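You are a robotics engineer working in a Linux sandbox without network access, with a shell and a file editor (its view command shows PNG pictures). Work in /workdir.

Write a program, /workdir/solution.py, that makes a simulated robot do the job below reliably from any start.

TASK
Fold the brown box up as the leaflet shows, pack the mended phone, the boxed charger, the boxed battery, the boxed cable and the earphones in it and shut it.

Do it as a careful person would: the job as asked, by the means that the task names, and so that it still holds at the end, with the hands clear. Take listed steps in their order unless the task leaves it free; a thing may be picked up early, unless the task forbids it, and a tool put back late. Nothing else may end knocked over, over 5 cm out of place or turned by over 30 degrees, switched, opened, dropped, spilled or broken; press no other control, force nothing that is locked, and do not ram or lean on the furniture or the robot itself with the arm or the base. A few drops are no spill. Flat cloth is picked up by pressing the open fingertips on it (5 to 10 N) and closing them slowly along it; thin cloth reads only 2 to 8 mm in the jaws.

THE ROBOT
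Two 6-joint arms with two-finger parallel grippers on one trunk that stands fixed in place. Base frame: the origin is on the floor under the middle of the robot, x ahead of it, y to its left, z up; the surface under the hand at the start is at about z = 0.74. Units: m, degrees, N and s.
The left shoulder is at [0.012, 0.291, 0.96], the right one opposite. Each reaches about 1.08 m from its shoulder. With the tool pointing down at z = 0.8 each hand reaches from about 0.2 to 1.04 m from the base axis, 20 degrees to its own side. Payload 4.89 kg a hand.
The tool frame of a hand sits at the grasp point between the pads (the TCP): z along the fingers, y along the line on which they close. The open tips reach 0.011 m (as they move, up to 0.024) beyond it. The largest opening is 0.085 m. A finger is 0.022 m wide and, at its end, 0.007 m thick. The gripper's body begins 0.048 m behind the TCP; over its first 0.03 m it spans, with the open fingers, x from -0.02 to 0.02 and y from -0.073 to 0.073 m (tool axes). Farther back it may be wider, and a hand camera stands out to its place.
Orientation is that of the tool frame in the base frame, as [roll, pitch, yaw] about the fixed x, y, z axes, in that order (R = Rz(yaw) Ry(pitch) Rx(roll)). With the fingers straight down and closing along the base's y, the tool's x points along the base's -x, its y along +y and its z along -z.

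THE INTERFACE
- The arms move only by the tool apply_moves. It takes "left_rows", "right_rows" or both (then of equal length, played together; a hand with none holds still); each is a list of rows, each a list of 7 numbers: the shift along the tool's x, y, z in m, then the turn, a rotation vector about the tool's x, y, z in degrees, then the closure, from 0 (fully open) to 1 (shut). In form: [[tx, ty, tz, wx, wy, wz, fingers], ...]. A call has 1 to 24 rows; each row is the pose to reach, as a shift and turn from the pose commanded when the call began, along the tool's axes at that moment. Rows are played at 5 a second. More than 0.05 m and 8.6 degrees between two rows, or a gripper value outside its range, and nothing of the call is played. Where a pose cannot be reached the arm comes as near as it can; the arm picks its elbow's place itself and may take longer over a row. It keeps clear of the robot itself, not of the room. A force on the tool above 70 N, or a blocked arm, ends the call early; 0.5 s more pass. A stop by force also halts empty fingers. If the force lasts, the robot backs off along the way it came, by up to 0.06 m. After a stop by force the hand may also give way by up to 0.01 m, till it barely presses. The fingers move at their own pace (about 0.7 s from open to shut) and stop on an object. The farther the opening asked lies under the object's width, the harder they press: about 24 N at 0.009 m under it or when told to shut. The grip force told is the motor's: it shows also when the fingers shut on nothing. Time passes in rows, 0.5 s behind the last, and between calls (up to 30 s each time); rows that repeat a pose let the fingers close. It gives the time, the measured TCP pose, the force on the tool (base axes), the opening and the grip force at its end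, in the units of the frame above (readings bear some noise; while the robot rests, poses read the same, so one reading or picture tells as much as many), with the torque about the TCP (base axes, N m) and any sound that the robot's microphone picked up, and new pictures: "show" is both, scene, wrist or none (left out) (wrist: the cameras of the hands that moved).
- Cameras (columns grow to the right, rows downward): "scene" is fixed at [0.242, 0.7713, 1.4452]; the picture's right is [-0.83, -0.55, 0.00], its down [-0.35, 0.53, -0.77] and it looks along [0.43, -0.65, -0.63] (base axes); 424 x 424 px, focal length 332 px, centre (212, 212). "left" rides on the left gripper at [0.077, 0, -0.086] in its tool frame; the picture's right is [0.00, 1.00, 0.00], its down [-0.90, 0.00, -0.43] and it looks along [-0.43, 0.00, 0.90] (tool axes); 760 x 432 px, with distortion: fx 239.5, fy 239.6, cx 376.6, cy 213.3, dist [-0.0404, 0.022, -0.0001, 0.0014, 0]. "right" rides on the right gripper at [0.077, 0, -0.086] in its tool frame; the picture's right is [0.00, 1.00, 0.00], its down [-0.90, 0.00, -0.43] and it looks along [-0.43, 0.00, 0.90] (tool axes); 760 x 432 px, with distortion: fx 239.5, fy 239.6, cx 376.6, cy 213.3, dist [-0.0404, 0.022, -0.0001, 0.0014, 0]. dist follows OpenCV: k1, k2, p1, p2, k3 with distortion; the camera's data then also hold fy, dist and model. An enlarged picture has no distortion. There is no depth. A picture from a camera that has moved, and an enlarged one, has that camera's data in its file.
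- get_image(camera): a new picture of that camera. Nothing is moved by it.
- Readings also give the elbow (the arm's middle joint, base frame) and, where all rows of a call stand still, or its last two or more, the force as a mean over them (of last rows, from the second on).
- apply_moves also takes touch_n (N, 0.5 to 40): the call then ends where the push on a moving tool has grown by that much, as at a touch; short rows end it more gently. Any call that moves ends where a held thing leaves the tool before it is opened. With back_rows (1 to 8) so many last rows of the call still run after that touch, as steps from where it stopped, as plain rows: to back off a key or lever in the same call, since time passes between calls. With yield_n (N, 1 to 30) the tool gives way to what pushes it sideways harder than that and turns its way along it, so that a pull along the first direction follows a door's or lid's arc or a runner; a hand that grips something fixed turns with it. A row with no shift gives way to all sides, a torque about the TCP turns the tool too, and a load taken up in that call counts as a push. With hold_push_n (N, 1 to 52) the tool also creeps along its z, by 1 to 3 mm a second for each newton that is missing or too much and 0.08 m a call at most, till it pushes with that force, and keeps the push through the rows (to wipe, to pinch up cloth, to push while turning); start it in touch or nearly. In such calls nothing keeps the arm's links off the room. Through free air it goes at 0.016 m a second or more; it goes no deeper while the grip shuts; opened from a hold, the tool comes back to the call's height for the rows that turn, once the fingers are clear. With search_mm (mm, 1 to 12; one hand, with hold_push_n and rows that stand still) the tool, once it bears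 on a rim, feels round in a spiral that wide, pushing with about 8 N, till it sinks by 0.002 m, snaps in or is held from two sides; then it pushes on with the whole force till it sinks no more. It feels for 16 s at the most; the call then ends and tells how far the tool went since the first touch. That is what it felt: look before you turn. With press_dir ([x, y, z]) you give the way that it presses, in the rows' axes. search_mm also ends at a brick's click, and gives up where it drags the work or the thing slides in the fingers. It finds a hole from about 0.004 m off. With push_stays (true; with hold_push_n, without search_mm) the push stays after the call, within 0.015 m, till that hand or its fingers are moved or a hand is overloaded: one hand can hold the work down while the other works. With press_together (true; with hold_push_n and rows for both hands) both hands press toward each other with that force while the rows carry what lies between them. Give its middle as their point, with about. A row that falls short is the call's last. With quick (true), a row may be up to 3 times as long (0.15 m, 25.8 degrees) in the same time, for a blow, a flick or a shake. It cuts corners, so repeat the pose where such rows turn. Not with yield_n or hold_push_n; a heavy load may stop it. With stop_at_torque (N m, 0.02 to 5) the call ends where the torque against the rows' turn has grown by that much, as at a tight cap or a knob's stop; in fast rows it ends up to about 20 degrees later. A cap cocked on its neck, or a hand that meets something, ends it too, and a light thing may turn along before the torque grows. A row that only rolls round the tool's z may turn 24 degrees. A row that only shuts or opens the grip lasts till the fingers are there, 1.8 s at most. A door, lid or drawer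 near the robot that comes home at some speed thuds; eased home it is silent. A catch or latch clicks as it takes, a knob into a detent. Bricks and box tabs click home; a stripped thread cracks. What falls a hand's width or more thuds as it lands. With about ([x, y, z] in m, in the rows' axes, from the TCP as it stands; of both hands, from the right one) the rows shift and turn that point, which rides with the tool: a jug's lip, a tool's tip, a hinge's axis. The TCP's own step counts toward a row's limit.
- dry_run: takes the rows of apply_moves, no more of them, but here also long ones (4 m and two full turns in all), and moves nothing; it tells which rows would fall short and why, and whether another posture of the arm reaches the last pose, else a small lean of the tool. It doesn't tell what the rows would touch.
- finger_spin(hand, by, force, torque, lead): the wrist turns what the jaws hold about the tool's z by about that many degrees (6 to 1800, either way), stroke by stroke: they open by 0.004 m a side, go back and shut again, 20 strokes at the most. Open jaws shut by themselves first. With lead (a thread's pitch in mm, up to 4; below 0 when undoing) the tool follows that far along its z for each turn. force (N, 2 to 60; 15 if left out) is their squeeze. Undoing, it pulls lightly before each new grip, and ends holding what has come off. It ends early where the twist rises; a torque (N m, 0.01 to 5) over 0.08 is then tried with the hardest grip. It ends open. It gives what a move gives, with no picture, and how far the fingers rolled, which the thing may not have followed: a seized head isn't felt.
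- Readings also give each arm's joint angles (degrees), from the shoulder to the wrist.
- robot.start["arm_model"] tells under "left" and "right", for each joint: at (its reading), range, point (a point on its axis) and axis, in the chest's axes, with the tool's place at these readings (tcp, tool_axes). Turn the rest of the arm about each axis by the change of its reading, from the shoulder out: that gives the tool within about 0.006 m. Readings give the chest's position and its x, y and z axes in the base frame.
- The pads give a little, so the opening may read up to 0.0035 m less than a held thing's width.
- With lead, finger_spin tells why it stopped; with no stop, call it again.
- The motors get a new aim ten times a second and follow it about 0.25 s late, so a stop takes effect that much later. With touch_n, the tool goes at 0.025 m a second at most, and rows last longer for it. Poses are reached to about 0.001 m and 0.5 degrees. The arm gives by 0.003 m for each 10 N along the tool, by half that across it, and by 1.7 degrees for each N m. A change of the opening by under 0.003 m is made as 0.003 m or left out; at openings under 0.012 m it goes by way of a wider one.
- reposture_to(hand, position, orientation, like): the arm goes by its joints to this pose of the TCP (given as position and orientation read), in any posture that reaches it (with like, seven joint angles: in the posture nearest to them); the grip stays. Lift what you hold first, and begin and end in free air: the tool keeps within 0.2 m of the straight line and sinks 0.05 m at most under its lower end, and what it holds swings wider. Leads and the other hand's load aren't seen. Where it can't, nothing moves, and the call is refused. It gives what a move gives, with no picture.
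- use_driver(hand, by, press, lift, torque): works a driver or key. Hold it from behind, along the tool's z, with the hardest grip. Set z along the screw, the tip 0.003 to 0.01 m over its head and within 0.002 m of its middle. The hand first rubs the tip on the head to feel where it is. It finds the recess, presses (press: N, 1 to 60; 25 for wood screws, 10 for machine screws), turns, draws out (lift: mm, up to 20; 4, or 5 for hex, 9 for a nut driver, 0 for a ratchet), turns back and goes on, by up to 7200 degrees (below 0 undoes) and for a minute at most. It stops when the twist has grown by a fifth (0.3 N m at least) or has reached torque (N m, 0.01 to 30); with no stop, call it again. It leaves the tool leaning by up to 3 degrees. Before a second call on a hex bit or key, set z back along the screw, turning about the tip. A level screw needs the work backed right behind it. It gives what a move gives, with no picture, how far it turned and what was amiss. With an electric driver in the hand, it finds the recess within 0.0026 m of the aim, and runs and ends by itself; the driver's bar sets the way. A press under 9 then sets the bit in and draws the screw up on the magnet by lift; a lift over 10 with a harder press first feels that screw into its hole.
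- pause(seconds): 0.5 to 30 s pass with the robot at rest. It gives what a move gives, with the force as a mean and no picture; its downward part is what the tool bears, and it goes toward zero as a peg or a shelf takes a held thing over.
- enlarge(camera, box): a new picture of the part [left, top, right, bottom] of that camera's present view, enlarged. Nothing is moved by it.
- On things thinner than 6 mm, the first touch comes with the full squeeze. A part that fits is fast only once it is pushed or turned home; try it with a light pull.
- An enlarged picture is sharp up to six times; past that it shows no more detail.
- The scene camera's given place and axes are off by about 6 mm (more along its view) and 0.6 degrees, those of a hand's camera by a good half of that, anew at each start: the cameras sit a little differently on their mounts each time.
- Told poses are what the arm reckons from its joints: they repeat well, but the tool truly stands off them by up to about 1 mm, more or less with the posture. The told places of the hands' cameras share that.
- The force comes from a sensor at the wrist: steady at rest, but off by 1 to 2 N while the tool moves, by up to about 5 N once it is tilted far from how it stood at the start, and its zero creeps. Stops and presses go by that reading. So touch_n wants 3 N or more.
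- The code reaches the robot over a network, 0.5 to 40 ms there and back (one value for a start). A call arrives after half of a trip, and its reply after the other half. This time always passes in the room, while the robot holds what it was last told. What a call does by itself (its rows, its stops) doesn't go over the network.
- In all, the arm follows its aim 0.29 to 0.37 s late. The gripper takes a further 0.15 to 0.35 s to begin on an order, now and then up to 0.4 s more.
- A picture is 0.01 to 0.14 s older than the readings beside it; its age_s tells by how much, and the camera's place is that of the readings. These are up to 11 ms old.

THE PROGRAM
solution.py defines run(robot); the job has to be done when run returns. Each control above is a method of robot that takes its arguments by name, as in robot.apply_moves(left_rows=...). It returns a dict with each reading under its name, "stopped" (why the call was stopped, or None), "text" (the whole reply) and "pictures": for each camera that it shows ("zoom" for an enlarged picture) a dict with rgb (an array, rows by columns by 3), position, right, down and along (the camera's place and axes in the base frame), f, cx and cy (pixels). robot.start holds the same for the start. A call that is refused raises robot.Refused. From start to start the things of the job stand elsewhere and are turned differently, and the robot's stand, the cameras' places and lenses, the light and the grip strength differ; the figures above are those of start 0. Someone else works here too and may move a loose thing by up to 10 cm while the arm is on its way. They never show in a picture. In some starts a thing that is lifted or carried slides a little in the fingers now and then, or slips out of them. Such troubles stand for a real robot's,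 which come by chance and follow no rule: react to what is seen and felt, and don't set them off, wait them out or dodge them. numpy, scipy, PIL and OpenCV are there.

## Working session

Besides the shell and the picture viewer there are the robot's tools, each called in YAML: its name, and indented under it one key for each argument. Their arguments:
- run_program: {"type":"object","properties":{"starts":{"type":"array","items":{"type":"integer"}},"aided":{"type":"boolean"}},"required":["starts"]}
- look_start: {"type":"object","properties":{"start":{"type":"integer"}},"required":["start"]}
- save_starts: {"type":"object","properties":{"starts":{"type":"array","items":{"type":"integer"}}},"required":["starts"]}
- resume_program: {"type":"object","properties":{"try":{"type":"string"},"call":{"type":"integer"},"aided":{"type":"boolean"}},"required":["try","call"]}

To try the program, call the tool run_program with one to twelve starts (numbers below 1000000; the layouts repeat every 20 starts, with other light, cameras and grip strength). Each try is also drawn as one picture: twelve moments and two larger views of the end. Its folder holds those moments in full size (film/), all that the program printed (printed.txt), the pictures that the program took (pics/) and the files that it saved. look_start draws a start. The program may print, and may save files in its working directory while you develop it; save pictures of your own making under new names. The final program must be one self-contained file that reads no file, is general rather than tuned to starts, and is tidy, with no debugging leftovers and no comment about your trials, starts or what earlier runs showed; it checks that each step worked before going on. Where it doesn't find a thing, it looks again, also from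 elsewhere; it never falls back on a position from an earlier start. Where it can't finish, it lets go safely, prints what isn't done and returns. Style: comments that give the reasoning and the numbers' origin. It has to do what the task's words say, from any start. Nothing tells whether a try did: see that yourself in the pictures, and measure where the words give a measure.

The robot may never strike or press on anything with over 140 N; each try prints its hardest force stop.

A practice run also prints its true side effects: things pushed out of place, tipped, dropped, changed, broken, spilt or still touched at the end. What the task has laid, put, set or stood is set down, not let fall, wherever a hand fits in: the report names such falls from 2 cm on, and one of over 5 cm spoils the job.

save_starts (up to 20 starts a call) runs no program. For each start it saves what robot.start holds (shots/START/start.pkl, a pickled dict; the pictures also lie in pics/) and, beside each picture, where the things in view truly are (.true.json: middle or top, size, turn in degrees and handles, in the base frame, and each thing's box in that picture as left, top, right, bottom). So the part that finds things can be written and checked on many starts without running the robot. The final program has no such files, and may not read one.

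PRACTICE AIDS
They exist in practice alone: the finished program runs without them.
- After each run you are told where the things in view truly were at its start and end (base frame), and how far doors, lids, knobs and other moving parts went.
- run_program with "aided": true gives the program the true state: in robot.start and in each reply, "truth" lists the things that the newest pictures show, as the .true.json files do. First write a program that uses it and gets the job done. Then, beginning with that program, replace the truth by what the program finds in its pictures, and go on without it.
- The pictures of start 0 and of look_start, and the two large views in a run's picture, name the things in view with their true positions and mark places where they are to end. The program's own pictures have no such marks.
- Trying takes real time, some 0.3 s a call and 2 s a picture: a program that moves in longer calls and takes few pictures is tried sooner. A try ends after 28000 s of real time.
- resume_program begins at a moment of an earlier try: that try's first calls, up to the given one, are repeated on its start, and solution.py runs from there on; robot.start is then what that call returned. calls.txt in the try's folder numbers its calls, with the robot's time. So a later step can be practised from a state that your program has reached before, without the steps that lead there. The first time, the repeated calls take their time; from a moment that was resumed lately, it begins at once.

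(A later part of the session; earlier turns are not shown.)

run_program:
  starts: [41,42,43,49,51,54,57,58,47,55,50,53]
  aided: true

```text
start 41: the program ran to its end; ended at 1096 s after 428 calls; force stops 1, the hardest at 70 N; side effects: none; picture: runs/092_start41/film.png
truly, at the start (base frame, m): brown box middle [0.647, 0.351, 0.741], turned 31.0 degrees; mended phone middle [0.913, 0.196, 0.754], turned -158.0 degrees; brown box inside top [0.647, 0.352, 0.743], turned 31.0 degrees; boxed charger middle [0.966, 0.119, 0.758], turned -165.0 degrees; boxed battery middle [0.867, 0.085, 0.754], turned -156.0 degrees; boxed cable middle [0.995, 0.034, 0.755], turned -159.0 degrees; earphones middle [0.896, 0.0, 0.755], turned -167.0 degrees; brown box back wall middle [0.595, 0.441, 0.741], turned to -0.0 degrees (shut 90.0, open 0.0); brown box right back ear middle [0.71, 0.508, 0.741], turned to 0.0 degrees (shut 90.0, open 0.0); brown box lid middle [0.544, 0.526, 0.741], turned to 0.0 degrees (shut 90.0, open 0.0); brown box right lid wing middle [0.65, 0.592, 0.741], turned to 0.0 degrees (shut 90.0, open 0.0); brown box right side middle [0.763, 0.419, 0.741], turned to 0.0 degrees (shut 90.0, open 0.0); brown box lid flap middle [0.496, 0.608, 0.741], turned to 0.0 degrees (shut 90.0, open 0.0); brown box left back ear middle [0.479, 0.372, 0.741], turned to 0.0 degrees (shut 90.0, open 0.0); brown box left lid wing middle [0.436, 0.466, 0.741], turned to 0.0 degrees (shut 90.0, open 0.0); brown box left side middle [0.532, 0.283, 0.741], turned to 0.0 degrees (shut 90.0, open 0.0)
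truly, at the end (base frame, m): brown box middle [0.666, 0.375, 0.741], turned 70.0 degrees; white plug middle [0.253, 0.775, 0.751], turned -45.0 degrees; mini computer middle [0.315, 0.876, 0.774], turned -45.0 degrees; white lead middle [0.155, 0.741, 0.749]; white plug middle [0.188, 0.84, 0.751], turned -45.0 degrees; service box middle [0.235, 0.956, 0.774], turned -45.0 degrees; yellow plug middle [0.156, 0.876, 0.752], turned -45.0 degrees; box folding leaflet middle [0.68, 0.902, 0.873], turned -62.0 degrees; brown box back wall middle [0.589, 0.403, 0.764], turned to 90.5 degrees (shut 90.0, open 0.0)
truly, parts that move: brown box back wall turns from 90 (shut) to 0 (open) degrees: -0 at the start, -0.2 to 90.5 on the way, 90.5 at the end; brown box right back ear turns from 90 (shut) to 0 (open) degrees: 0 at the start, -72.4 to 143.1 on the way, 90 at the end; brown box lid turns from 90 (shut) to 0 (open) degrees: 0 at the start, 0 to 91.2 on the way, 91.2 at the end; brown box right lid wing turns from 90 (shut) to 0 (open) degrees: 0 at the start, 0 to 102.3 on the way, 87.6 at the end; brown box right side turns from 90 (shut) to 0 (open) degrees: 0 at the start, 0 to 159 on the way, 90 at the end; brown box lid flap turns from 90 (shut) to 0 (open) degrees: 0 at the start, 0 to 170.9 on the way, 102.5 at the end; brown box left back ear turns from 90 (shut) to 0 (open) degrees: 0 at the start, -75.4 to 143.7 on the way, 90 at the end; brown box left lid wing turns from 90 (shut) to 0 (open) degrees: 0 at the start, 0 to 100.2 on the way, 87.6 at the end
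The box is folded, packed and shut.

start 42: the program ran to its end; ended at 1169 s after 453 calls; force stops 0; side effects: none; picture: runs/092_start42/film.png
truly, at the start (base frame, m): brown box middle [0.679, -0.011, 0.741], turned -93.0 degrees; mended phone middle [0.622, -0.313, 0.754], turned -98.0 degrees; brown box inside top [0.681, -0.011, 0.743], turned -93.0 degrees; boxed charger middle [0.715, -0.305, 0.758], turned -105.0 degrees; boxed battery middle [0.695, -0.408, 0.754], turned -96.0 degrees; boxed cable middle [0.804, -0.323, 0.755], turned -99.0 degrees; earphones middle [0.783, -0.426, 0.755], turned -107.0 degrees; brown box front wall middle [0.575, -0.006, 0.741], turned to -0.0 degrees (shut 90.0, open 0.0); brown box wall top middle [0.549, -0.005, 0.741], turned to -0.0 degrees (shut 90.0, open 0.0); brown box inner wall middle [0.524, -0.004, 0.741], turned to 0.0 degrees (shut 90.0, open 0.0); brown box left front ear middle [0.579, 0.128, 0.741], turned to -0.0 degrees (shut 90.0, open 0.0); brown box left side middle [0.685, 0.123, 0.741], turned to 0.0 degrees (shut 90.0, open 0.0); brown box back wall middle [0.783, -0.016, 0.741], turned to -0.0 degrees (shut 90.0, open 0.0); brown box right front ear middle [0.566, -0.14, 0.741], turned to -0.0 degrees (shut 90.0, open 0.0); brown box right side middle [0.673, -0.145, 0.741], turned to 0.0 degrees (shut 90.0, open 0.0); brown box left back ear middle [0.789, 0.118, 0.741], turned to 0.0 degrees (shut 90.0, open 0.0)
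truly, at the end (base frame, m): brown box middle [0.583, -0.066, 0.741], turned -96.0 degrees; brown box right side middle [0.571, -0.177, 0.764], turned to 90.0 degrees (shut 90.0, open 0.0); brown box right lid wing middle [0.573, -0.174, 0.767], turned to 87.6 degrees (shut 90.0, open 0.0); brown box wall top middle [0.505, -0.058, 0.787], turned to 88.4 degrees (shut 90.0, open 0.0); small black mat middle [0.71, -0.36, 0.743], turned -101.0 degrees; brown box left side middle [0.594, 0.044, 0.764], turned to 90.1 degrees (shut 90.0, open 0.0); brown box left lid wing middle [0.596, 0.04, 0.767], turned to 87.7 degrees (shut 90.0, open 0.0); brown box lid middle [0.587, -0.067, 0.784], turned to 91.1 degrees (shut 90.0, open 0.0); brown box front wall middle [0.501, -0.058, 0.764], turned to 89.3 degrees (shut 90.0, open 0.0); brown box inner wall middle [0.508, -0.059, 0.765], turned to 90.6 degrees (shut 90.0, open 0.0); brown box lid flap middle [0.515, -0.059, 0.764], turned to 101.2 degrees (shut 90.0, open 0.0); brown box back wall middle [0.664, -0.075, 0.764], turned to 90.5 degrees (shut 90.0, open 0.0)
truly, parts that move: brown box front wall turns from 90 (shut) to 0 (open) degrees: -0 at the start, -0 to 90.7 on the way, 89.3 at the end; brown box wall top turns from 90 (shut) to 0 (open) degrees: -0 at the start, -0 to 98.5 on the way, 88.4 at the end; brown box inner wall turns from 90 (shut) to 0 (open) degrees: 0 at the start, 0 to 108.6 on the way, 90.6 at the end; brown box left front ear turns from 90 (shut) to 0 (open) degrees: -0 at the start, -75.1 to 140.6 on the way, 89.6 at the end; brown box left side turns from 90 (shut) to 0 (open) degrees: 0 at the start, 0 to 159.8 on the way, 90.1 at the end; brown box back wall turns from 90 (shut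) to 0 (open) degrees: -0 at the start, -0.1 to 90.6 on the way, 90.5 at the end; brown box right front ear turns from 90 (shut) to 0 (open) degrees: -0 at the start, -74.5 to 142.8 on the way, 89.6 at the end; brown box right side turns from 90 (shut) to 0 (open) degrees: 0 at the start, 0 to 159.6 on the way, 90 at the end
The box is folded, packed and shut.

start 43: the program ran to its end; ended at 1042 s after 429 calls; force stops 1, the hardest at 70 N; side effects: none; picture: runs/092_start43/film.png
truly, at the start (base frame, m): brown box middle [0.484, -0.044, 0.741], turned -70.0 degrees; mended phone middle [0.697, -0.333, 0.754], turned 140.0 degrees; brown box inside top [0.485, -0.044, 0.743], turned -70.0 degrees; boxed charger middle [0.653, -0.415, 0.758], turned 132.0 degrees; boxed battery middle [0.577, -0.343, 0.754], turned 142.0 degrees; boxed cable middle [0.591, -0.481, 0.755], turned 139.0 degrees; earphones middle [0.515, -0.408, 0.755], turned 130.0 degrees; brown box right front ear middle [0.428, -0.206, 0.741], turned to -0.0 degrees (shut 90.0, open 0.0); small black mat middle [0.61, -0.381, 0.743], turned 136.0 degrees; brown box back wall middle [0.582, -0.009, 0.741], turned to -0.0 degrees (shut 90.0, open 0.0); brown box left back ear middle [0.536, 0.117, 0.741], turned to 0.0 degrees (shut 90.0, open 0.0); brown box right side middle [0.529, -0.171, 0.741], turned to 0.0 degrees (shut 90.0, open 0.0); brown box lid middle [0.675, 0.024, 0.741], turned to 0.0 degrees (shut 90.0, open 0.0); brown box left side middle [0.438, 0.082, 0.741], turned to 0.0 degrees (shut 90.0, open 0.0); brown box left lid wing middle [0.636, 0.142, 0.741], turned to 0.0 degrees (shut 90.0, open 0.0); brown box right back ear middle [0.626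, -0.136, 0.741], turned to 0.0 degrees (shut 90.0, open 0.0)
truly, at the end (base frame, m): brown box middle [0.533, -0.054, 0.741], turned -68.0 degrees; brown box inside top [0.535, -0.054, 0.743], turned -68.0 degrees; small black mat middle [0.61, -0.381, 0.743], turned 137.0 degrees; brown box right lid wing middle [0.576, -0.153, 0.768], turned to 87.6 degrees (shut 90.0, open 0.0); brown box right side middle [0.576, -0.157, 0.764], turned to 89.6 degrees (shut 90.0, open 0.0); brown box wall top middle [0.461, -0.084, 0.787], turned to 86.7 degrees (shut 90.0, open 0.0); brown box front wall middle [0.458, -0.085, 0.764], turned to 89.4 degrees (shut 90.0, open 0.0); brown box inner wall middle [0.464, -0.083, 0.765], turned to 92.4 degrees (shut 90.0, open 0.0); brown box lid flap middle [0.471, -0.08, 0.766], turned to 101.2 degrees (shut 90.0, open 0.0); white plug middle [0.527, 0.619, 0.751], turned -90.0 degrees; brown box lid middle [0.537, -0.052, 0.785], turned to 90.6 degrees (shut 90.0, open 0.0); brown box left side middle [0.491, 0.049, 0.764], turned to 89.7 degrees (shut 90.0, open 0.0); brown box left lid wing middle [0.494, 0.046, 0.768], turned to 87.6 degrees (shut 90.0, open 0.0); white lead middle [0.434, 0.665, 0.749]; mini computer middle [0.642, 0.647, 0.774], turned -90.0 degrees
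truly, parts that move: brown box right front ear turns from 90 (shut) to 0 (open) degrees: -0 at the start, -74.3 to 143.7 on the way, 89.6 at the end; brown box back wall turns from 90 (shut) to 0 (open) degrees: -0 at the start, -0.1 to 90.5 on the way, 90.5 at the end; brown box left back ear turns from 90 (shut) to 0 (open) degrees: 0 at the start, -74.4 to 145.7 on the way, 90 at the end; brown box right side turns from 90 (shut) to 0 (open) degrees: 0 at the start, 0 to 159.5 on the way, 89.6 at the end; brown box lid turns from 90 (shut) to 0 (open) degrees: 0 at the start, -0.1 to 90.6 on the way, 90.6 at the end; brown box left side turns from 90 (shut) to 0 (open) degrees: 0 at the start, 0 to 159.6 on the way, 89.7 at the end; brown box left lid wing turns from 90 (shut) to 0 (open) degrees: 0 at the start, 0 to 101.7 on the way, 87.6 at the end; brown box right back ear turns from 90 (shut) to 0 (open) degrees: 0 at the start, -74.2 to 143.6 on the way, 88.9 at the end
The box is folded, packed and shut.

start 49: the program ran to its end; ended at 1031 s after 420 calls; force stops 0; side effects: none; picture: runs/092_start49/film.png
truly, at the start (base frame, m): brown box middle [0.569, -0.119, 0.741], turned -79.0 degrees; mended phone middle [0.535, -0.551, 0.754], turned -22.0 degrees; brown box inside top [0.571, -0.118, 0.743], turned -79.0 degrees; boxed charger middle [0.549, -0.459, 0.758], turned -29.0 degrees; boxed battery middle [0.645, -0.502, 0.754], turned -20.0 degrees; boxed cable middle [0.587, -0.377, 0.755], turned -23.0 degrees; earphones middle [0.682, -0.42, 0.755], turned -31.0 degrees; brown box left side middle [0.543, 0.013, 0.741], turned to 0.0 degrees (shut 90.0, open 0.0); brown box left back ear middle [0.645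, 0.033, 0.741], turned to 0.0 degrees (shut 90.0, open 0.0); brown box left front ear middle [0.438, -0.008, 0.741], turned to -0.0 degrees (shut 90.0, open 0.0); brown box back wall middle [0.671, -0.098, 0.741], turned to -0.0 degrees (shut 90.0, open 0.0); brown box front wall middle [0.467, -0.139, 0.741], turned to -0.0 degrees (shut 90.0, open 0.0); brown box wall top middle [0.441, -0.144, 0.741], turned to -0.0 degrees (shut 90.0, open 0.0); brown box right front ear middle [0.49, -0.271, 0.741], turned to -0.0 degrees (shut 90.0, open 0.0); brown box left lid wing middle [0.747, 0.043, 0.741], turned to 0.0 degrees (shut 90.0, open 0.0); brown box inner wall middle [0.416, -0.149, 0.741], turned to 0.0 degrees (shut 90.0, open 0.0)
truly, at the end (base frame, m): brown box middle [0.547, -0.113, 0.741], turned -81.0 degrees; brown box inside top [0.549, -0.112, 0.743], turned -81.0 degrees; small black mat middle [0.601, -0.477, 0.743], turned -25.0 degrees; brown box right side middle [0.565, -0.223, 0.764], turned to 90.0 degrees (shut 90.0, open 0.0); brown box right lid wing middle [0.567, -0.219, 0.767], turned to 87.6 degrees (shut 90.0, open 0.0); brown box left side middle [0.53, -0.003, 0.764], turned to 90.3 degrees (shut 90.0, open 0.0); brown box left lid wing middle [0.532, -0.006, 0.767], turned to 87.7 degrees (shut 90.0, open 0.0); mini computer middle [0.642, 0.547, 0.774], turned -90.0 degrees; box folding leaflet middle [0.819, 0.329, 0.873], turned -91.0 degrees; brown box wall top middle [0.47, -0.125, 0.787], turned to 83.5 degrees (shut 90.0, open 0.0)
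truly, parts that move: brown box left side turns from 90 (shut) to 0 (open) degrees: 0 at the start, 0 to 159.5 on the way, 90.3 at the end; brown box left back ear turns from 90 (shut) to 0 (open) degrees: 0 at the start, -74.2 to 148.7 on the way, 90 at the end; brown box left front ear turns from 90 (shut) to 0 (open) degrees: -0 at the start, -74.2 to 140.7 on the way, 89.6 at the end; brown box back wall turns from 90 (shut) to 0 (open) degrees: -0 at the start, -0.1 to 90.5 on the way, 90.5 at the end; brown box front wall turns from 90 (shut) to 0 (open) degrees: -0 at the start, -0 to 90.7 on the way, 89.4 at the end; brown box wall top turns from 90 (shut) to 0 (open) degrees: -0 at the start, -0 to 98.6 on the way, 83.5 at the end; brown box right front ear turns from 90 (shut) to 0 (open) degrees: -0 at the start, -73.7 to 142.8 on the way, 89.6 at the end; brown box left lid wing turns from 90 (shut) to 0 (open) degrees: 0 at the start, 0 to 101.1 on the way, 87.7 at the end
The box is folded, packed and shut.

start 51: the program ran to its end; ended at 1112 s after 438 calls; force stops 0; side effects: none; picture: runs/092_start51/film.png
truly, at the start (base frame, m): brown box middle [0.656, -0.038, 0.741], turned -106.0 degrees; mended phone middle [0.697, -0.319, 0.754], turned -171.0 degrees; brown box inside top [0.658, -0.039, 0.743], turned -106.0 degrees; boxed charger middle [0.731, -0.406, 0.758], turned -178.0 degrees; boxed battery middle [0.626, -0.416, 0.754], turned -169.0 degrees; boxed cable middle [0.74, -0.496, 0.755], turned -172.0 degrees; earphones middle [0.635, -0.506, 0.755], turned 180.0 degrees; brown box front wall middle [0.556, -0.009, 0.741], turned to -0.0 degrees (shut 90.0, open 0.0); brown box wall top middle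 [0.531, -0.002, 0.741], turned to -0.0 degrees (shut 90.0, open 0.0); brown box inner wall middle [0.507, 0.005, 0.741], turned to 0.0 degrees (shut 90.0, open 0.0); brown box right front ear middle [0.517, -0.138, 0.741], turned to -0.0 degrees (shut 90.0, open 0.0); brown box left front ear middle [0.591, 0.12, 0.741], turned to -0.0 degrees (shut 90.0, open 0.0); brown box right side middle [0.619, -0.167, 0.741], turned to 0.0 degrees (shut 90.0, open 0.0); brown box left side middle [0.693, 0.091, 0.741], turned to 0.0 degrees (shut 90.0, open 0.0); brown box back wall middle [0.757, -0.067, 0.741], turned to -0.0 degrees (shut 90.0, open 0.0); brown box right back ear middle [0.719, -0.196, 0.741], turned to 0.0 degrees (shut 90.0, open 0.0)
truly, at the end (base frame, m): brown box middle [0.605, -0.036, 0.741], turned -104.0 degrees; brown box inside top [0.607, -0.036, 0.743], turned -104.0 degrees; small black mat middle [0.677, -0.416, 0.743], turned -174.0 degrees; white lead middle [0.533, 0.615, 0.749]; white plug middle [0.627, 0.569, 0.751], turned -90.0 degrees; brown box right side middle [0.578, -0.144, 0.764], turned to 89.8 degrees (shut 90.0, open 0.0); brown box right lid wing middle [0.581, -0.141, 0.767], turned to 87.6 degrees (shut 90.0, open 0.0); brown box left side middle [0.632, 0.073, 0.764], turned to 89.8 degrees (shut 90.0, open 0.0); brown box left lid wing middle [0.633, 0.068, 0.767], turned to 87.6 degrees (shut 90.0, open 0.0)
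truly, parts that move: brown box front wall turns from 90 (shut) to 0 (open) degrees: -0 at the start, -0 to 90.6 on the way, 89.4 at the end; brown box wall top turns from 90 (shut) to 0 (open) degrees: -0 at the start, -0 to 98.4 on the way, 85.7 at the end; brown box inner wall turns from 90 (shut) to 0 (open) degrees: 0 at the start, 0 to 118.8 on the way, 93.3 at the end; brown box right front ear turns from 90 (shut) to 0 (open) degrees: -0 at the start, -74.4 to 147 on the way, 89.6 at the end; brown box left front ear turns from 90 (shut) to 0 (open) degrees: -0 at the start, -74.1 to 146.5 on the way, 89.6 at the end; brown box right side turns from 90 (shut) to 0 (open) degrees: 0 at the start, 0 to 159.6 on the way, 89.8 at the end; brown box left side turns from 90 (shut) to 0 (open) degrees: 0 at the start, 0 to 159.5 on the way, 89.8 at the end; brown box back wall turns from 90 (shut) to 0 (open) degrees: -0 at the start, -0.1 to 90.5 on the way, 90.5 at the end
The box is folded, packed and shut.

start 54: the program ran to its end; ended at 1028 s after 418 calls; force stops 0; side effects: none; picture: runs/092_start54/film.png
truly, at the start (base frame, m): brown box middle [0.47, -0.106, 0.741], turned -72.0 degrees; mended phone middle [0.542, -0.35, 0.754], turned -129.0 degrees; brown box inside top [0.472, -0.105, 0.743], turned -72.0 degrees; boxed charger middle [0.625, -0.392, 0.758], turned -136.0 degrees; boxed battery middle [0.555, -0.469, 0.754], turned -127.0 degrees; boxed cable middle [0.692, -0.452, 0.755], turned -130.0 degrees; earphones middle [0.622, -0.53, 0.755], turned -138.0 degrees; brown box back wall middle [0.57, -0.074, 0.741], turned to -0.0 degrees (shut 90.0, open 0.0); brown box lid middle [0.664, -0.044,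 0.741], turned to 0.0 degrees (shut 90.0, open 0.0); brown box left back ear middle [0.528, 0.054, 0.741], turned to 0.0 degrees (shut 90.0, open 0.0); brown box right back ear middle [0.61, -0.202, 0.741], turned to 0.0 degrees (shut 90.0, open 0.0); brown box left side middle [0.429, 0.022, 0.741], turned to 0.0 degrees (shut 90.0, open 0.0); brown box right side middle [0.511, -0.233, 0.741], turned to 0.0 degrees (shut 90.0, open 0.0); brown box left lid wing middle [0.629, 0.076, 0.741], turned to 0.0 degrees (shut 90.0, open 0.0); brown box right lid wing middle [0.705, -0.161, 0.741], turned to 0.0 degrees (shut 90.0, open 0.0); brown box front wall middle [0.371, -0.137, 0.741], turned to -0.0 degrees (shut 90.0, open 0.0)
truly, at the end (base frame, m): brown box middle [0.533, -0.114, 0.741], turned -71.0 degrees; brown box inside top [0.535, -0.114, 0.743], turned -71.0 degrees; small black mat middle [0.592, -0.436, 0.743], turned -132.0 degrees; brown box right side middle [0.569, -0.22, 0.764], turned to 90.0 degrees (shut 90.0, open 0.0); brown box right lid wing middle [0.57, -0.216, 0.768], turned to 87.6 degrees (shut 90.0, open 0.0); brown box wall top middle [0.459, -0.139, 0.787], turned to 86.7 degrees (shut 90.0, open 0.0); brown box front wall middle [0.456, -0.14, 0.764], turned to 89.4 degrees (shut 90.0, open 0.0); brown box inner wall middle [0.463, -0.138, 0.765], turned to 92.4 degrees (shut 90.0, open 0.0); brown box lid flap middle [0.469, -0.136, 0.765], turned to 101.3 degrees (shut 90.0, open 0.0); brown box left side middle [0.498, -0.008, 0.764], turned to 89.9 degrees (shut 90.0, open 0.0); brown box left lid wing middle [0.501, -0.011, 0.768], turned to 87.6 degrees (shut 90.0, open 0.0); brown box lid middle [0.538, -0.113, 0.785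], turned to 90.8 degrees (shut 90.0, open 0.0); white plug middle [0.527, 0.569, 0.751], turned -90.0 degrees
truly, parts that move: brown box back wall turns from 90 (shut) to 0 (open) degrees: -0 at the start, -0.1 to 90.5 on the way, 90.5 at the end; brown box lid turns from 90 (shut) to 0 (open) degrees: 0 at the start, 0 to 90.8 on the way, 90.8 at the end; brown box left back ear turns from 90 (shut) to 0 (open) degrees: 0 at the start, -76.1 to 147.7 on the way, 89.9 at the end; brown box right back ear turns from 90 (shut) to 0 (open) degrees: 0 at the start, -39.2 to 144.4 on the way, 89.5 at the end; brown box left side turns from 90 (shut) to 0 (open) degrees: 0 at the start, 0 to 160.1 on the way, 89.9 at the end; brown box right side turns from 90 (shut) to 0 (open) degrees: 0 at the start, 0 to 160.1 on the way, 90 at the end; brown box left lid wing turns from 90 (shut) to 0 (open) degrees: 0 at the start, 0 to 102.3 on the way, 87.6 at the end; brown box right lid wing turns from 90 (shut) to 0 (open) degrees: 0 at the start, 0 to 103.7 on the way, 87.6 at the end
The box is folded, packed and shut.

start 57: the program ran to its end; ended at 1394 s after 548 calls; force stops 1, the hardest at 70 N; side effects: none; picture: runs/092_start57/film.png
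truly, at the start (base frame, m): brown box middle [0.551, 0.032, 0.741], turned -104.0 degrees; mended phone middle [0.744, -0.255, 0.754], turned 163.0 degrees; brown box inside top [0.553, 0.032, 0.743], turned -104.0 degrees; boxed charger middle [0.736, -0.348, 0.758], turned 156.0 degrees; boxed battery middle [0.638, -0.312, 0.754], turned 165.0 degrees; boxed cable middle [0.705, -0.433, 0.755], turned 162.0 degrees; earphones middle [0.606, -0.396, 0.755], turned 154.0 degrees; brown box left side middle [0.585, 0.162, 0.741], turned to 0.0 degrees (shut 90.0, open 0.0); brown box left front ear middle [0.481, 0.189, 0.741], turned to -0.0 degrees (shut 90.0, open 0.0); brown box front wall middle [0.45, 0.058, 0.741], turned to -0.0 degrees (shut 90.0, open 0.0); brown box wall top middle [0.425, 0.065, 0.741], turned to -0.0 degrees (shut 90.0, open 0.0); brown box left back ear middle [0.685, 0.136, 0.741], turned to 0.0 degrees (shut 90.0, open 0.0); brown box back wall middle [0.652, 0.006, 0.741], turned to -0.0 degrees (shut 90.0, open 0.0); brown box inner wall middle [0.4, 0.071, 0.741], turned to -0.0 degrees (shut 90.0, open 0.0); small black mat middle [0.683, -0.334, 0.743], turned 160.0 degrees; brown box right side middle [0.518, -0.098, 0.741], turned to 0.0 degrees (shut 90.0, open 0.0)
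truly, at the end (base frame, m): brown box middle [0.579, -0.041, 0.741], turned -62.0 degrees; small black mat middle [0.683, -0.334, 0.743], turned 160.0 degrees; brown box wall top middle [0.51, -0.078, 0.787], turned to 82.9 degrees (shut 90.0, open 0.0); brown box right side middle [0.631, -0.14, 0.764], turned to 89.7 degrees (shut 90.0, open 0.0); brown box front wall middle [0.507, -0.08, 0.764], turned to 89.4 degrees (shut 90.0, open 0.0); brown box inner wall middle [0.513, -0.077, 0.765], turned to 96.1 degrees (shut 90.0, open 0.0); brown box left lid wing middle [0.53, 0.055, 0.768], turned to 87.7 degrees (shut 90.0, open 0.0); brown box left side middle [0.526, 0.057, 0.764], turned to 90.0 degrees (shut 90.0, open 0.0); white plug middle [0.577, 0.619, 0.751], turned -90.0 degrees; brown box lid middle [0.583, -0.039, 0.785], turned to 90.8 degrees (shut 90.0, open 0.0); white lead middle [0.483, 0.665, 0.749]
truly, parts that move: brown box left side turns from 90 (shut) to 0 (open) degrees: 0 at the start, 0 to 159.8 on the way, 90 at the end; brown box left front ear turns from 90 (shut) to 0 (open) degrees: -0 at the start, -75.2 to 141.1 on the way, 89.6 at the end; brown box front wall turns from 90 (shut) to 0 (open) degrees: -0 at the start, -0 to 90.6 on the way, 89.4 at the end; brown box wall top turns from 90 (shut) to 0 (open) degrees: -0 at the start, -0 to 98.5 on the way, 82.9 at the end; brown box left back ear turns from 90 (shut) to 0 (open) degrees: 0 at the start, -75.2 to 145.6 on the way, 89.7 at the end; brown box back wall turns from 90 (shut) to 0 (open) degrees: -0 at the start, -0.1 to 90.5 on the way, 90.3 at the end; brown box inner wall turns from 90 (shut) to 0 (open) degrees: -0 at the start, -0 to 113.8 on the way, 96.1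 at the end; brown box right side turns from 90 (shut) to 0 (open) degrees: 0 at the start, 0 to 160 on the way, 89.7 at the end
Not done: shutting it

start 58: the program ran to its end; ended at 1111 s after 442 calls; force stops 0; side effects: none; picture: runs/092_start58/film.png
truly, at the start (base frame, m): brown box middle [0.635, -0.011, 0.741], turned -79.0 degrees; mended phone middle [0.79, -0.365, 0.754], turned 104.0 degrees; brown box inside top [0.636, -0.011, 0.743], turned -79.0 degrees; boxed charger middle [0.707, -0.407, 0.758], turned 97.0 degrees; boxed battery middle [0.687, -0.303, 0.754], turned 106.0 degrees; boxed cable middle [0.618, -0.423, 0.755], turned 103.0 degrees; earphones middle [0.599, -0.32, 0.755], turned 95.0 degrees; brown box front wall middle [0.532, -0.031, 0.741], turned to -0.0 degrees (shut 90.0, open 0.0); brown box left front ear middle [0.504, 0.1, 0.741], turned to -0.0 degrees (shut 90.0, open 0.0); brown box wall top middle [0.507, -0.036, 0.741], turned to -0.0 degrees (shut 90.0, open 0.0); brown box left side middle [0.609, 0.12, 0.741], turned to 0.0 degrees (shut 90.0, open 0.0); brown box inner wall middle [0.482, -0.041, 0.741], turned to -0.0 degrees (shut 90.0, open 0.0); brown box back wall middle [0.737, 0.008, 0.741], turned to -0.0 degrees (shut 90.0, open 0.0); brown box left back ear middle [0.711, 0.14, 0.741], turned to 0.0 degrees (shut 90.0, open 0.0); brown box right front ear middle [0.555, -0.163, 0.741], turned to -0.0 degrees (shut 90.0, open 0.0); brown box right side middle [0.66, -0.143, 0.741], turned to 0.0 degrees (shut 90.0, open 0.0)
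truly, at the end (base frame, m): brown box middle [0.623, 0.02, 0.741], turned -105.0 degrees; small black mat middle [0.692, -0.354, 0.743], turned 101.0 degrees; brown box left side middle [0.651, 0.128, 0.764], turned to 90.0 degrees (shut 90.0, open 0.0); brown box left lid wing middle [0.652, 0.123, 0.767], turned to 87.6 degrees (shut 90.0, open 0.0); brown box right side middle [0.595, -0.088, 0.764], turned to 89.7 degrees (shut 90.0, open 0.0); brown box right lid wing middle [0.598, -0.085, 0.767], turned to 87.6 degrees (shut 90.0, open 0.0); brown box wall top middle [0.547, 0.04, 0.787], turned to 87.6 degrees (shut 90.0, open 0.0); brown box front wall middle [0.544, 0.04, 0.764], turned to 89.4 degrees (shut 90.0, open 0.0); brown box inner wall middle [0.551, 0.039, 0.765], turned to 91.5 degrees (shut 90.0, open 0.0); brown box lid flap middle [0.558, 0.037, 0.764], turned to 103.2 degrees (shut 90.0, open 0.0); white lead middle [0.584, 0.665, 0.749]
truly, parts that move: brown box front wall turns from 90 (shut) to 0 (open) degrees: -0 at the start, -0 to 90.7 on the way, 89.4 at the end; brown box left front ear turns from 90 (shut) to 0 (open) degrees: -0 at the start, -74.4 to 145.7 on the way, 89.6 at the end; brown box wall top turns from 90 (shut) to 0 (open) degrees: -0 at the start, -0 to 98.3 on the way, 87.6 at the end; brown box left side turns from 90 (shut) to 0 (open) degrees: 0 at the start, 0 to 159.6 on the way, 90 at the end; brown box inner wall turns from 90 (shut) to 0 (open) degrees: -0 at the start, -0 to 118.5 on the way, 91.5 at the end; brown box back wall turns from 90 (shut) to 0 (open) degrees: -0 at the start, -0.1 to 90.5 on the way, 90.5 at the end; brown box left back ear turns from 90 (shut) to 0 (open) degrees: 0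 at the start, -74.3 to 144.1 on the way, 90 at the end; brown box right front ear turns from 90 (shut) to 0 (open) degrees: -0 at the start, -74.8 to 144.2 on the way, 89.6 at the end
The box is folded, packed and shut.

start 47: the program ran to its end; ended at 1691 s after 612 calls; force stops 1, the hardest at 70 N; side effects: none; picture: runs/092_start47/film.png
truly, at the start (base frame, m): brown box middle [0.57, 0.38, 0.741], turned -63.0 degrees; mended phone middle [0.813, 0.176, 0.754], turned -91.0 degrees; brown box inside top [0.572, 0.38, 0.743], turned -63.0 degrees; boxed charger middle [0.905, 0.195, 0.758], turned -98.0 degrees; boxed battery middle [0.897, 0.09, 0.754], turned -89.0 degrees; boxed cable middle [0.994, 0.189, 0.755], turned -92.0 degrees; earphones middle [0.987, 0.084, 0.755], turned -100.0 degrees; brown box front wall middle [0.478, 0.332, 0.741], turned to -0.0 degrees (shut 90.0, open 0.0); brown box left front ear middle [0.414, 0.449, 0.741], turned to -0.0 degrees (shut 90.0, open 0.0); brown box wall top middle [0.455, 0.32, 0.741], turned to -0.0 degrees (shut 90.0, open 0.0); brown box inner wall middle [0.432, 0.308, 0.741], turned to -0.0 degrees (shut 90.0, open 0.0); brown box left side middle [0.508, 0.499, 0.741], turned to 0.0 degrees (shut 90.0, open 0.0); brown box back wall middle [0.663, 0.428, 0.741], turned to -0.0 degrees (shut 90.0, open 0.0); brown box left back ear middle [0.6, 0.546, 0.741], turned to 0.0 degrees (shut 90.0, open 0.0); brown box right front ear middle [0.537, 0.212, 0.741], turned to -0.0 degrees (shut 90.0, open 0.0); brown box right side middle [0.632, 0.261, 0.741], turned to 0.0 degrees (shut 90.0, open 0.0)
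truly, at the end (base frame, m): box folding leaflet middle [0.553, 0.886, 0.873], turned -48.0 degrees; white plug middle [0.183, 0.846, 0.751], turned -45.0 degrees; brown box right back ear middle [0.507, 0.456, 0.764], turned to 89.8 degrees (shut 90.0, open 0.0); brown box right lid wing middle [0.574, 0.499, 0.767], turned to 87.6 degrees (shut 90.0, open 0.0); brown box right side middle [0.575, 0.503, 0.764], turned to 89.9 degrees (shut 90.0, open 0.0); mini computer middle [0.244, 0.947, 0.774], turned -45.0 degrees; white lead middle [0.084, 0.812, 0.749]; brown box back wall middle [0.529, 0.373, 0.764], turned to 90.3 degrees (shut 90.0, open 0.0); white plug middle [0.118, 0.911, 0.751], turned -45.0 degrees; brown box lid middle [0.603, 0.395, 0.785], turned to 91.1 degrees (shut 90.0, open 0.0)
truly, parts that move: brown box front wall turns from 90 (shut) to 0 (open) degrees: -0 at the start, -0 to 90.7 on the way, 89.4 at the end; brown box left front ear turns from 90 (shut) to 0 (open) degrees: -0 at the start, -75.1 to 145.7 on the way, 89.6 at the end; brown box wall top turns from 90 (shut) to 0 (open) degrees: -0 at the start, -0 to 98.2 on the way, 83.6 at the end; brown box inner wall turns from 90 (shut) to 0 (open) degrees: -0 at the start, -0 to 111.3 on the way, 95.4 at the end; brown box left side turns from 90 (shut) to 0 (open) degrees: 0 at the start, 0 to 159.8 on the way, 89.4 at the end; brown box back wall turns from 90 (shut) to 0 (open) degrees: -0 at the start, -0.1 to 90.5 on the way, 90.3 at the end; brown box left back ear turns from 90 (shut) to 0 (open) degrees: 0 at the start, -75.1 to 141.1 on the way, 89.8 at the end; brown box right front ear turns from 90 (shut) to 0 (open) degrees: -0 at the start, -73.2 to 145.2 on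 the way, 89.6 at the end
Not done: shutting it

start 55: the program ran to its end; ended at 1081 s after 434 calls; force stops 0; side effects: none; picture: runs/092_start55/film.png
truly, at the start (base frame, m): brown box middle [0.561, 0.024, 0.741], turned -102.0 degrees; mended phone middle [0.653, -0.288, 0.754], turned -129.0 degrees; brown box inside top [0.563, 0.024, 0.743], turned -102.0 degrees; boxed charger middle [0.736, -0.33, 0.758], turned -136.0 degrees; boxed battery middle [0.665, -0.407, 0.754], turned -127.0 degrees; boxed cable middle [0.803, -0.391, 0.755], turned -130.0 degrees; earphones middle [0.732, -0.468, 0.755], turned -138.0 degrees; brown box back wall middle [0.663, 0.004, 0.741], turned to -0.0 degrees (shut 90.0, open 0.0); brown box left side middle [0.588, 0.156, 0.741], turned to 0.0 degrees (shut 90.0, open 0.0); brown box left back ear middle [0.69, 0.135, 0.741], turned to 0.0 degrees (shut 90.0, open 0.0); brown box front wall middle [0.459, 0.045, 0.741], turned to -0.0 degrees (shut 90.0, open 0.0); brown box lid middle [0.76, -0.016, 0.741], turned to 0.0 degrees (shut 90.0, open 0.0); brown box right side middle [0.534, -0.107, 0.741], turned to 0.0 degrees (shut 90.0, open 0.0); brown box right back ear middle [0.636, -0.128, 0.741], turned to 0.0 degrees (shut 90.0, open 0.0); brown box wall top middle [0.434, 0.051, 0.741], turned to -0.0 degrees (shut 90.0, open 0.0); brown box left front ear middle [0.484, 0.177, 0.741], turned to -0.0 degrees (shut 90.0, open 0.0)
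truly, at the end (base frame, m): brown box middle [0.564, -0.127, 0.741], turned -49.0 degrees; brown box inside top [0.566, -0.126, 0.743], turned -49.0 degrees; brown box wall top middle [0.505, -0.178, 0.787], turned to 84.3 degrees (shut 90.0, open 0.0); brown box front wall middle [0.502, -0.18, 0.764], turned to 89.4 degrees (shut 90.0, open 0.0); brown box inner wall middle [0.508, -0.176, 0.765], turned to 94.7 degrees (shut 90.0, open 0.0); small black mat middle [0.703, -0.374, 0.743], turned -132.0 degrees; brown box right side middle [0.637, -0.211, 0.764], turned to 90.1 degrees (shut 90.0, open 0.0); brown box right lid wing middle [0.636, -0.207, 0.767], turned to 87.6 degrees (shut 90.0, open 0.0); brown box lid middle [0.568, -0.124, 0.784], turned to 91.4 degrees (shut 90.0, open 0.0); brown box left back ear middle [0.568, -0.011, 0.764], turned to 90.0 degrees (shut 90.0, open 0.0); brown box left side middle [0.492, -0.042, 0.764], turned to 89.9 degrees (shut 90.0, open 0.0); brown box left lid wing middle [0.496, -0.044, 0.767], turned to 87.6 degrees (shut 90.0, open 0.0); white plug middle [0.577, 0.569, 0.751], turned -90.0 degrees; white lead middle [0.484, 0.615, 0.749]
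truly, parts that move: brown box back wall turns from 90 (shut) to 0 (open) degrees: -0 at the start, -0.1 to 90.5 on the way, 90.5 at the end; brown box left side turns from 90 (shut) to 0 (open) degrees: 0 at the start, 0 to 159.8 on the way, 89.9 at the end; brown box left back ear turns from 90 (shut) to 0 (open) degrees: 0 at the start, -75 to 143.9 on the way, 90 at the end; brown box front wall turns from 90 (shut) to 0 (open) degrees: -0 at the start, -0 to 90.6 on the way, 89.4 at the end; brown box lid turns from 90 (shut) to 0 (open) degrees: 0 at the start, -0.1 to 91.4 on the way, 91.4 at the end; brown box right side turns from 90 (shut) to 0 (open) degrees: 0 at the start, 0 to 159.9 on the way, 90.1 at the end; brown box right back ear turns from 90 (shut) to 0 (open) degrees: 0 at the start, -75.4 to 144.7 on the way, 89.1 at the end; brown box wall top turns from 90 (shut) to 0 (open) degrees: -0 at the start, -0 to 98.3 on the way, 84.3 at the end
The box is folded, packed and shut.

start 50: the program ran to its end; ended at 1140 s after 441 calls; force stops 1, the hardest at 70 N; side effects: none; picture: runs/092_start50/film.png
truly, at the start (base frame, m): brown box middle [0.606, -0.025, 0.741], turned -3.0 degrees; mended phone middle [0.741, -0.54, 0.754], turned 42.0 degrees; brown box inside top [0.606, -0.023, 0.743], turned -3.0 degrees; boxed charger middle [0.664, -0.486, 0.758], turned 35.0 degrees; boxed battery middle [0.746, -0.419, 0.754], turned 44.0 degrees; boxed cable middle [0.607, -0.416, 0.755], turned 41.0 degrees; earphones middle [0.689, -0.35, 0.755], turned 33.0 degrees; brown box left side middle [0.472, -0.019, 0.741], turned to 0.0 degrees (shut 90.0, open 0.0); brown box back wall middle [0.611, 0.08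, 0.741], turned to -0.0 degrees (shut 90.0, open 0.0); brown box front wall middle [0.602, -0.129, 0.741], turned to -0.0 degrees (shut 90.0, open 0.0); brown box left back ear middle [0.477, 0.085, 0.741], turned to 0.0 degrees (shut 90.0, open 0.0); brown box left front ear middle [0.468, -0.125, 0.741], turned to -0.0 degrees (shut 90.0, open 0.0); brown box wall top middle [0.601, -0.155, 0.741], turned to -0.0 degrees (shut 90.0, open 0.0); brown box inner wall middle [0.599, -0.18, 0.741], turned to -0.0 degrees (shut 90.0, open 0.0); brown box right side middle [0.74, -0.031, 0.741], turned to 0.0 degrees (shut 90.0, open 0.0); brown box lid middle [0.615, 0.178, 0.741], turned to 0.0 degrees (shut 90.0, open 0.0)
truly, at the end (base frame, m): brown box middle [0.561, 0.003, 0.741], turned -50.0 degrees; brown box inside top [0.562, 0.004, 0.743], turned -50.0 degrees; white plug middle [0.577, 0.569, 0.751], turned -90.0 degrees; white lead middle [0.483, 0.615, 0.749]; white plug middle [0.577, 0.661, 0.751], turned -90.0 degrees; mini computer middle [0.692, 0.597, 0.774], turned -90.0 degrees; brown box wall top middle [0.501, -0.047, 0.787], turned to 80.8 degrees (shut 90.0, open 0.0); small black mat middle [0.704, -0.447, 0.743], turned 39.0 degrees; brown box front wall middle [0.498, -0.05, 0.764], turned to 89.4 degrees (shut 90.0, open 0.0); brown box inner wall middle [0.504, -0.045, 0.766], turned to 98.1 degrees (shut 90.0, open 0.0); yellow plug middle [0.579, 0.709, 0.752], turned -90.0 degrees; brown box right side middle [0.633, -0.083, 0.764], turned to 89.2 degrees (shut 90.0, open 0.0); brown box right lid wing middle [0.632, -0.078, 0.768], turned to 87.5 degrees (shut 90.0, open 0.0); brown box left lid wing middle [0.493, 0.087, 0.768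], turned to 87.5 degrees (shut 90.0, open 0.0); brown box left side middle [0.489, 0.089, 0.764], turned to 89.2 degrees (shut 90.0, open 0.0)
truly, parts that move: brown box left side turns from 90 (shut) to 0 (open) degrees: 0 at the start, 0 to 159.6 on the way, 89.2 at the end; brown box back wall turns from 90 (shut) to 0 (open) degrees: -0 at the start, -0.1 to 90.5 on the way, 90.5 at the end; brown box front wall turns from 90 (shut) to 0 (open) degrees: -0 at the start, -0 to 90.7 on the way, 89.4 at the end; brown box left back ear turns from 90 (shut) to 0 (open) degrees: 0 at the start, -74.4 to 146.6 on the way, 90 at the end; brown box left front ear turns from 90 (shut) to 0 (open) degrees: -0 at the start, -74.5 to 152 on the way, 89.6 at the end; brown box wall top turns from 90 (shut) to 0 (open) degrees: -0 at the start, -0 to 98.5 on the way, 80.8 at the end; brown box inner wall turns from 90 (shut) to 0 (open) degrees: -0 at the start, -0.3 to 110.8 on the way, 98.1 at the end; brown box right side turns from 90 (shut) to 0 (open) degrees: 0 at the start, 0 to 158.6 on the way, 89.2 at the end
The box is folded, packed and shut.

start 53: the program ran to its end; ended at 1541 s after 606 calls; force stops 0; side effects: none; picture: runs/092_start53/film.png
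truly, at the start (base frame, m): brown box middle [0.641, -0.051, 0.741], turned -61.0 degrees; mended phone middle [0.86, -0.431, 0.754], turned 87.0 degrees; brown box inside top [0.643, -0.05, 0.743], turned -61.0 degrees; boxed charger middle [0.768, -0.446, 0.758], turned 80.0 degrees; boxed battery middle [0.78, -0.341, 0.754], turned 89.0 degrees; boxed cable middle [0.679, -0.436, 0.755], turned 86.0 degrees; earphones middle [0.691, -0.331, 0.755], turned 78.0 degrees; brown box left side middle [0.575, 0.066, 0.741], turned to 0.0 degrees (shut 90.0, open 0.0); brown box front wall middle [0.55, -0.102, 0.741], turned to -0.0 degrees (shut 90.0, open 0.0); brown box left front ear middle [0.482, 0.014, 0.741], turned to -0.0 degrees (shut 90.0, open 0.0); brown box wall top middle [0.528, -0.115, 0.741], turned to -0.0 degrees (shut 90.0, open 0.0); brown box back wall middle [0.732, 0.001, 0.741], turned to -0.0 degrees (shut 90.0, open 0.0); brown box inner wall middle [0.506, -0.127, 0.741], turned to 0.0 degrees (shut 90.0, open 0.0); brown box left back ear middle [0.666, 0.117, 0.741], turned to 0.0 degrees (shut 90.0, open 0.0); brown box right side middle [0.707, -0.168, 0.741], turned to 0.0 degrees (shut 90.0, open 0.0); brown box right front ear middle [0.614, -0.22, 0.741], turned to -0.0 degrees (shut 90.0, open 0.0)
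truly, at the end (base frame, m): brown box middle [0.612, -0.058, 0.741], turned -63.0 degrees; brown box lid flap middle [0.549, -0.091, 0.807], turned to 91.9 degrees (shut 90.0, open 0.0); brown box wall top middle [0.543, -0.094, 0.787], turned to 86.7 degrees (shut 90.0, open 0.0); brown box front wall middle [0.54, -0.096, 0.764], turned to 89.3 degrees (shut 90.0, open 0.0); brown box inner wall middle [0.546, -0.092, 0.765], turned to 92.4 degrees (shut 90.0, open 0.0); brown box right side middle [0.663, -0.158, 0.764], turned to 89.7 degrees (shut 90.0, open 0.0); brown box lid middle [0.619, -0.055, 0.806], turned to 75.1 degrees (shut 90.0, open 0.0); brown box left lid wing middle [0.563, 0.038, 0.79], turned to 87.3 degrees (shut 90.0, open 0.0); brown box left side middle [0.562, 0.041, 0.764], turned to 89.5 degrees (shut 90.0, open 0.0); white plug middle [0.627, 0.619, 0.751], turned -90.0 degrees; small black mat middle [0.769, -0.39, 0.743], turned 84.0 degrees; white lead middle [0.533, 0.665, 0.749]; brown box left back ear middle [0.643, 0.054, 0.764], turned to 90.0 degrees (shut 90.0, open 0.0)
truly, parts that move: brown box left side turns from 90 (shut) to 0 (open) degrees: 0 at the start, 0 to 159.8 on the way, 89.5 at the end; brown box front wall turns from 90 (shut) to 0 (open) degrees: -0 at the start, -0 to 90.7 on the way, 89.3 at the end; brown box left front ear turns from 90 (shut) to 0 (open) degrees: -0 at the start, -75 to 147 on the way, 89.6 at the end; brown box wall top turns from 90 (shut) to 0 (open) degrees: -0 at the start, -0 to 98.4 on the way, 86.7 at the end; brown box back wall turns from 90 (shut) to 0 (open) degrees: -0 at the start, -0.1 to 90.5 on the way, 90.5 at the end; brown box inner wall turns from 90 (shut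) to 0 (open) degrees: 0 at the start, 0 to 111.1 on the way, 92.4 at the end; brown box left back ear turns from 90 (shut) to 0 (open) degrees: 0 at the start, -75 to 142.6 on the way, 90 at the end; brown box right side turns from 90 (shut) to 0 (open) degrees: 0 at the start, 0 to 159.4 on the way, 89.7 at the end
Not done: shutting it
```

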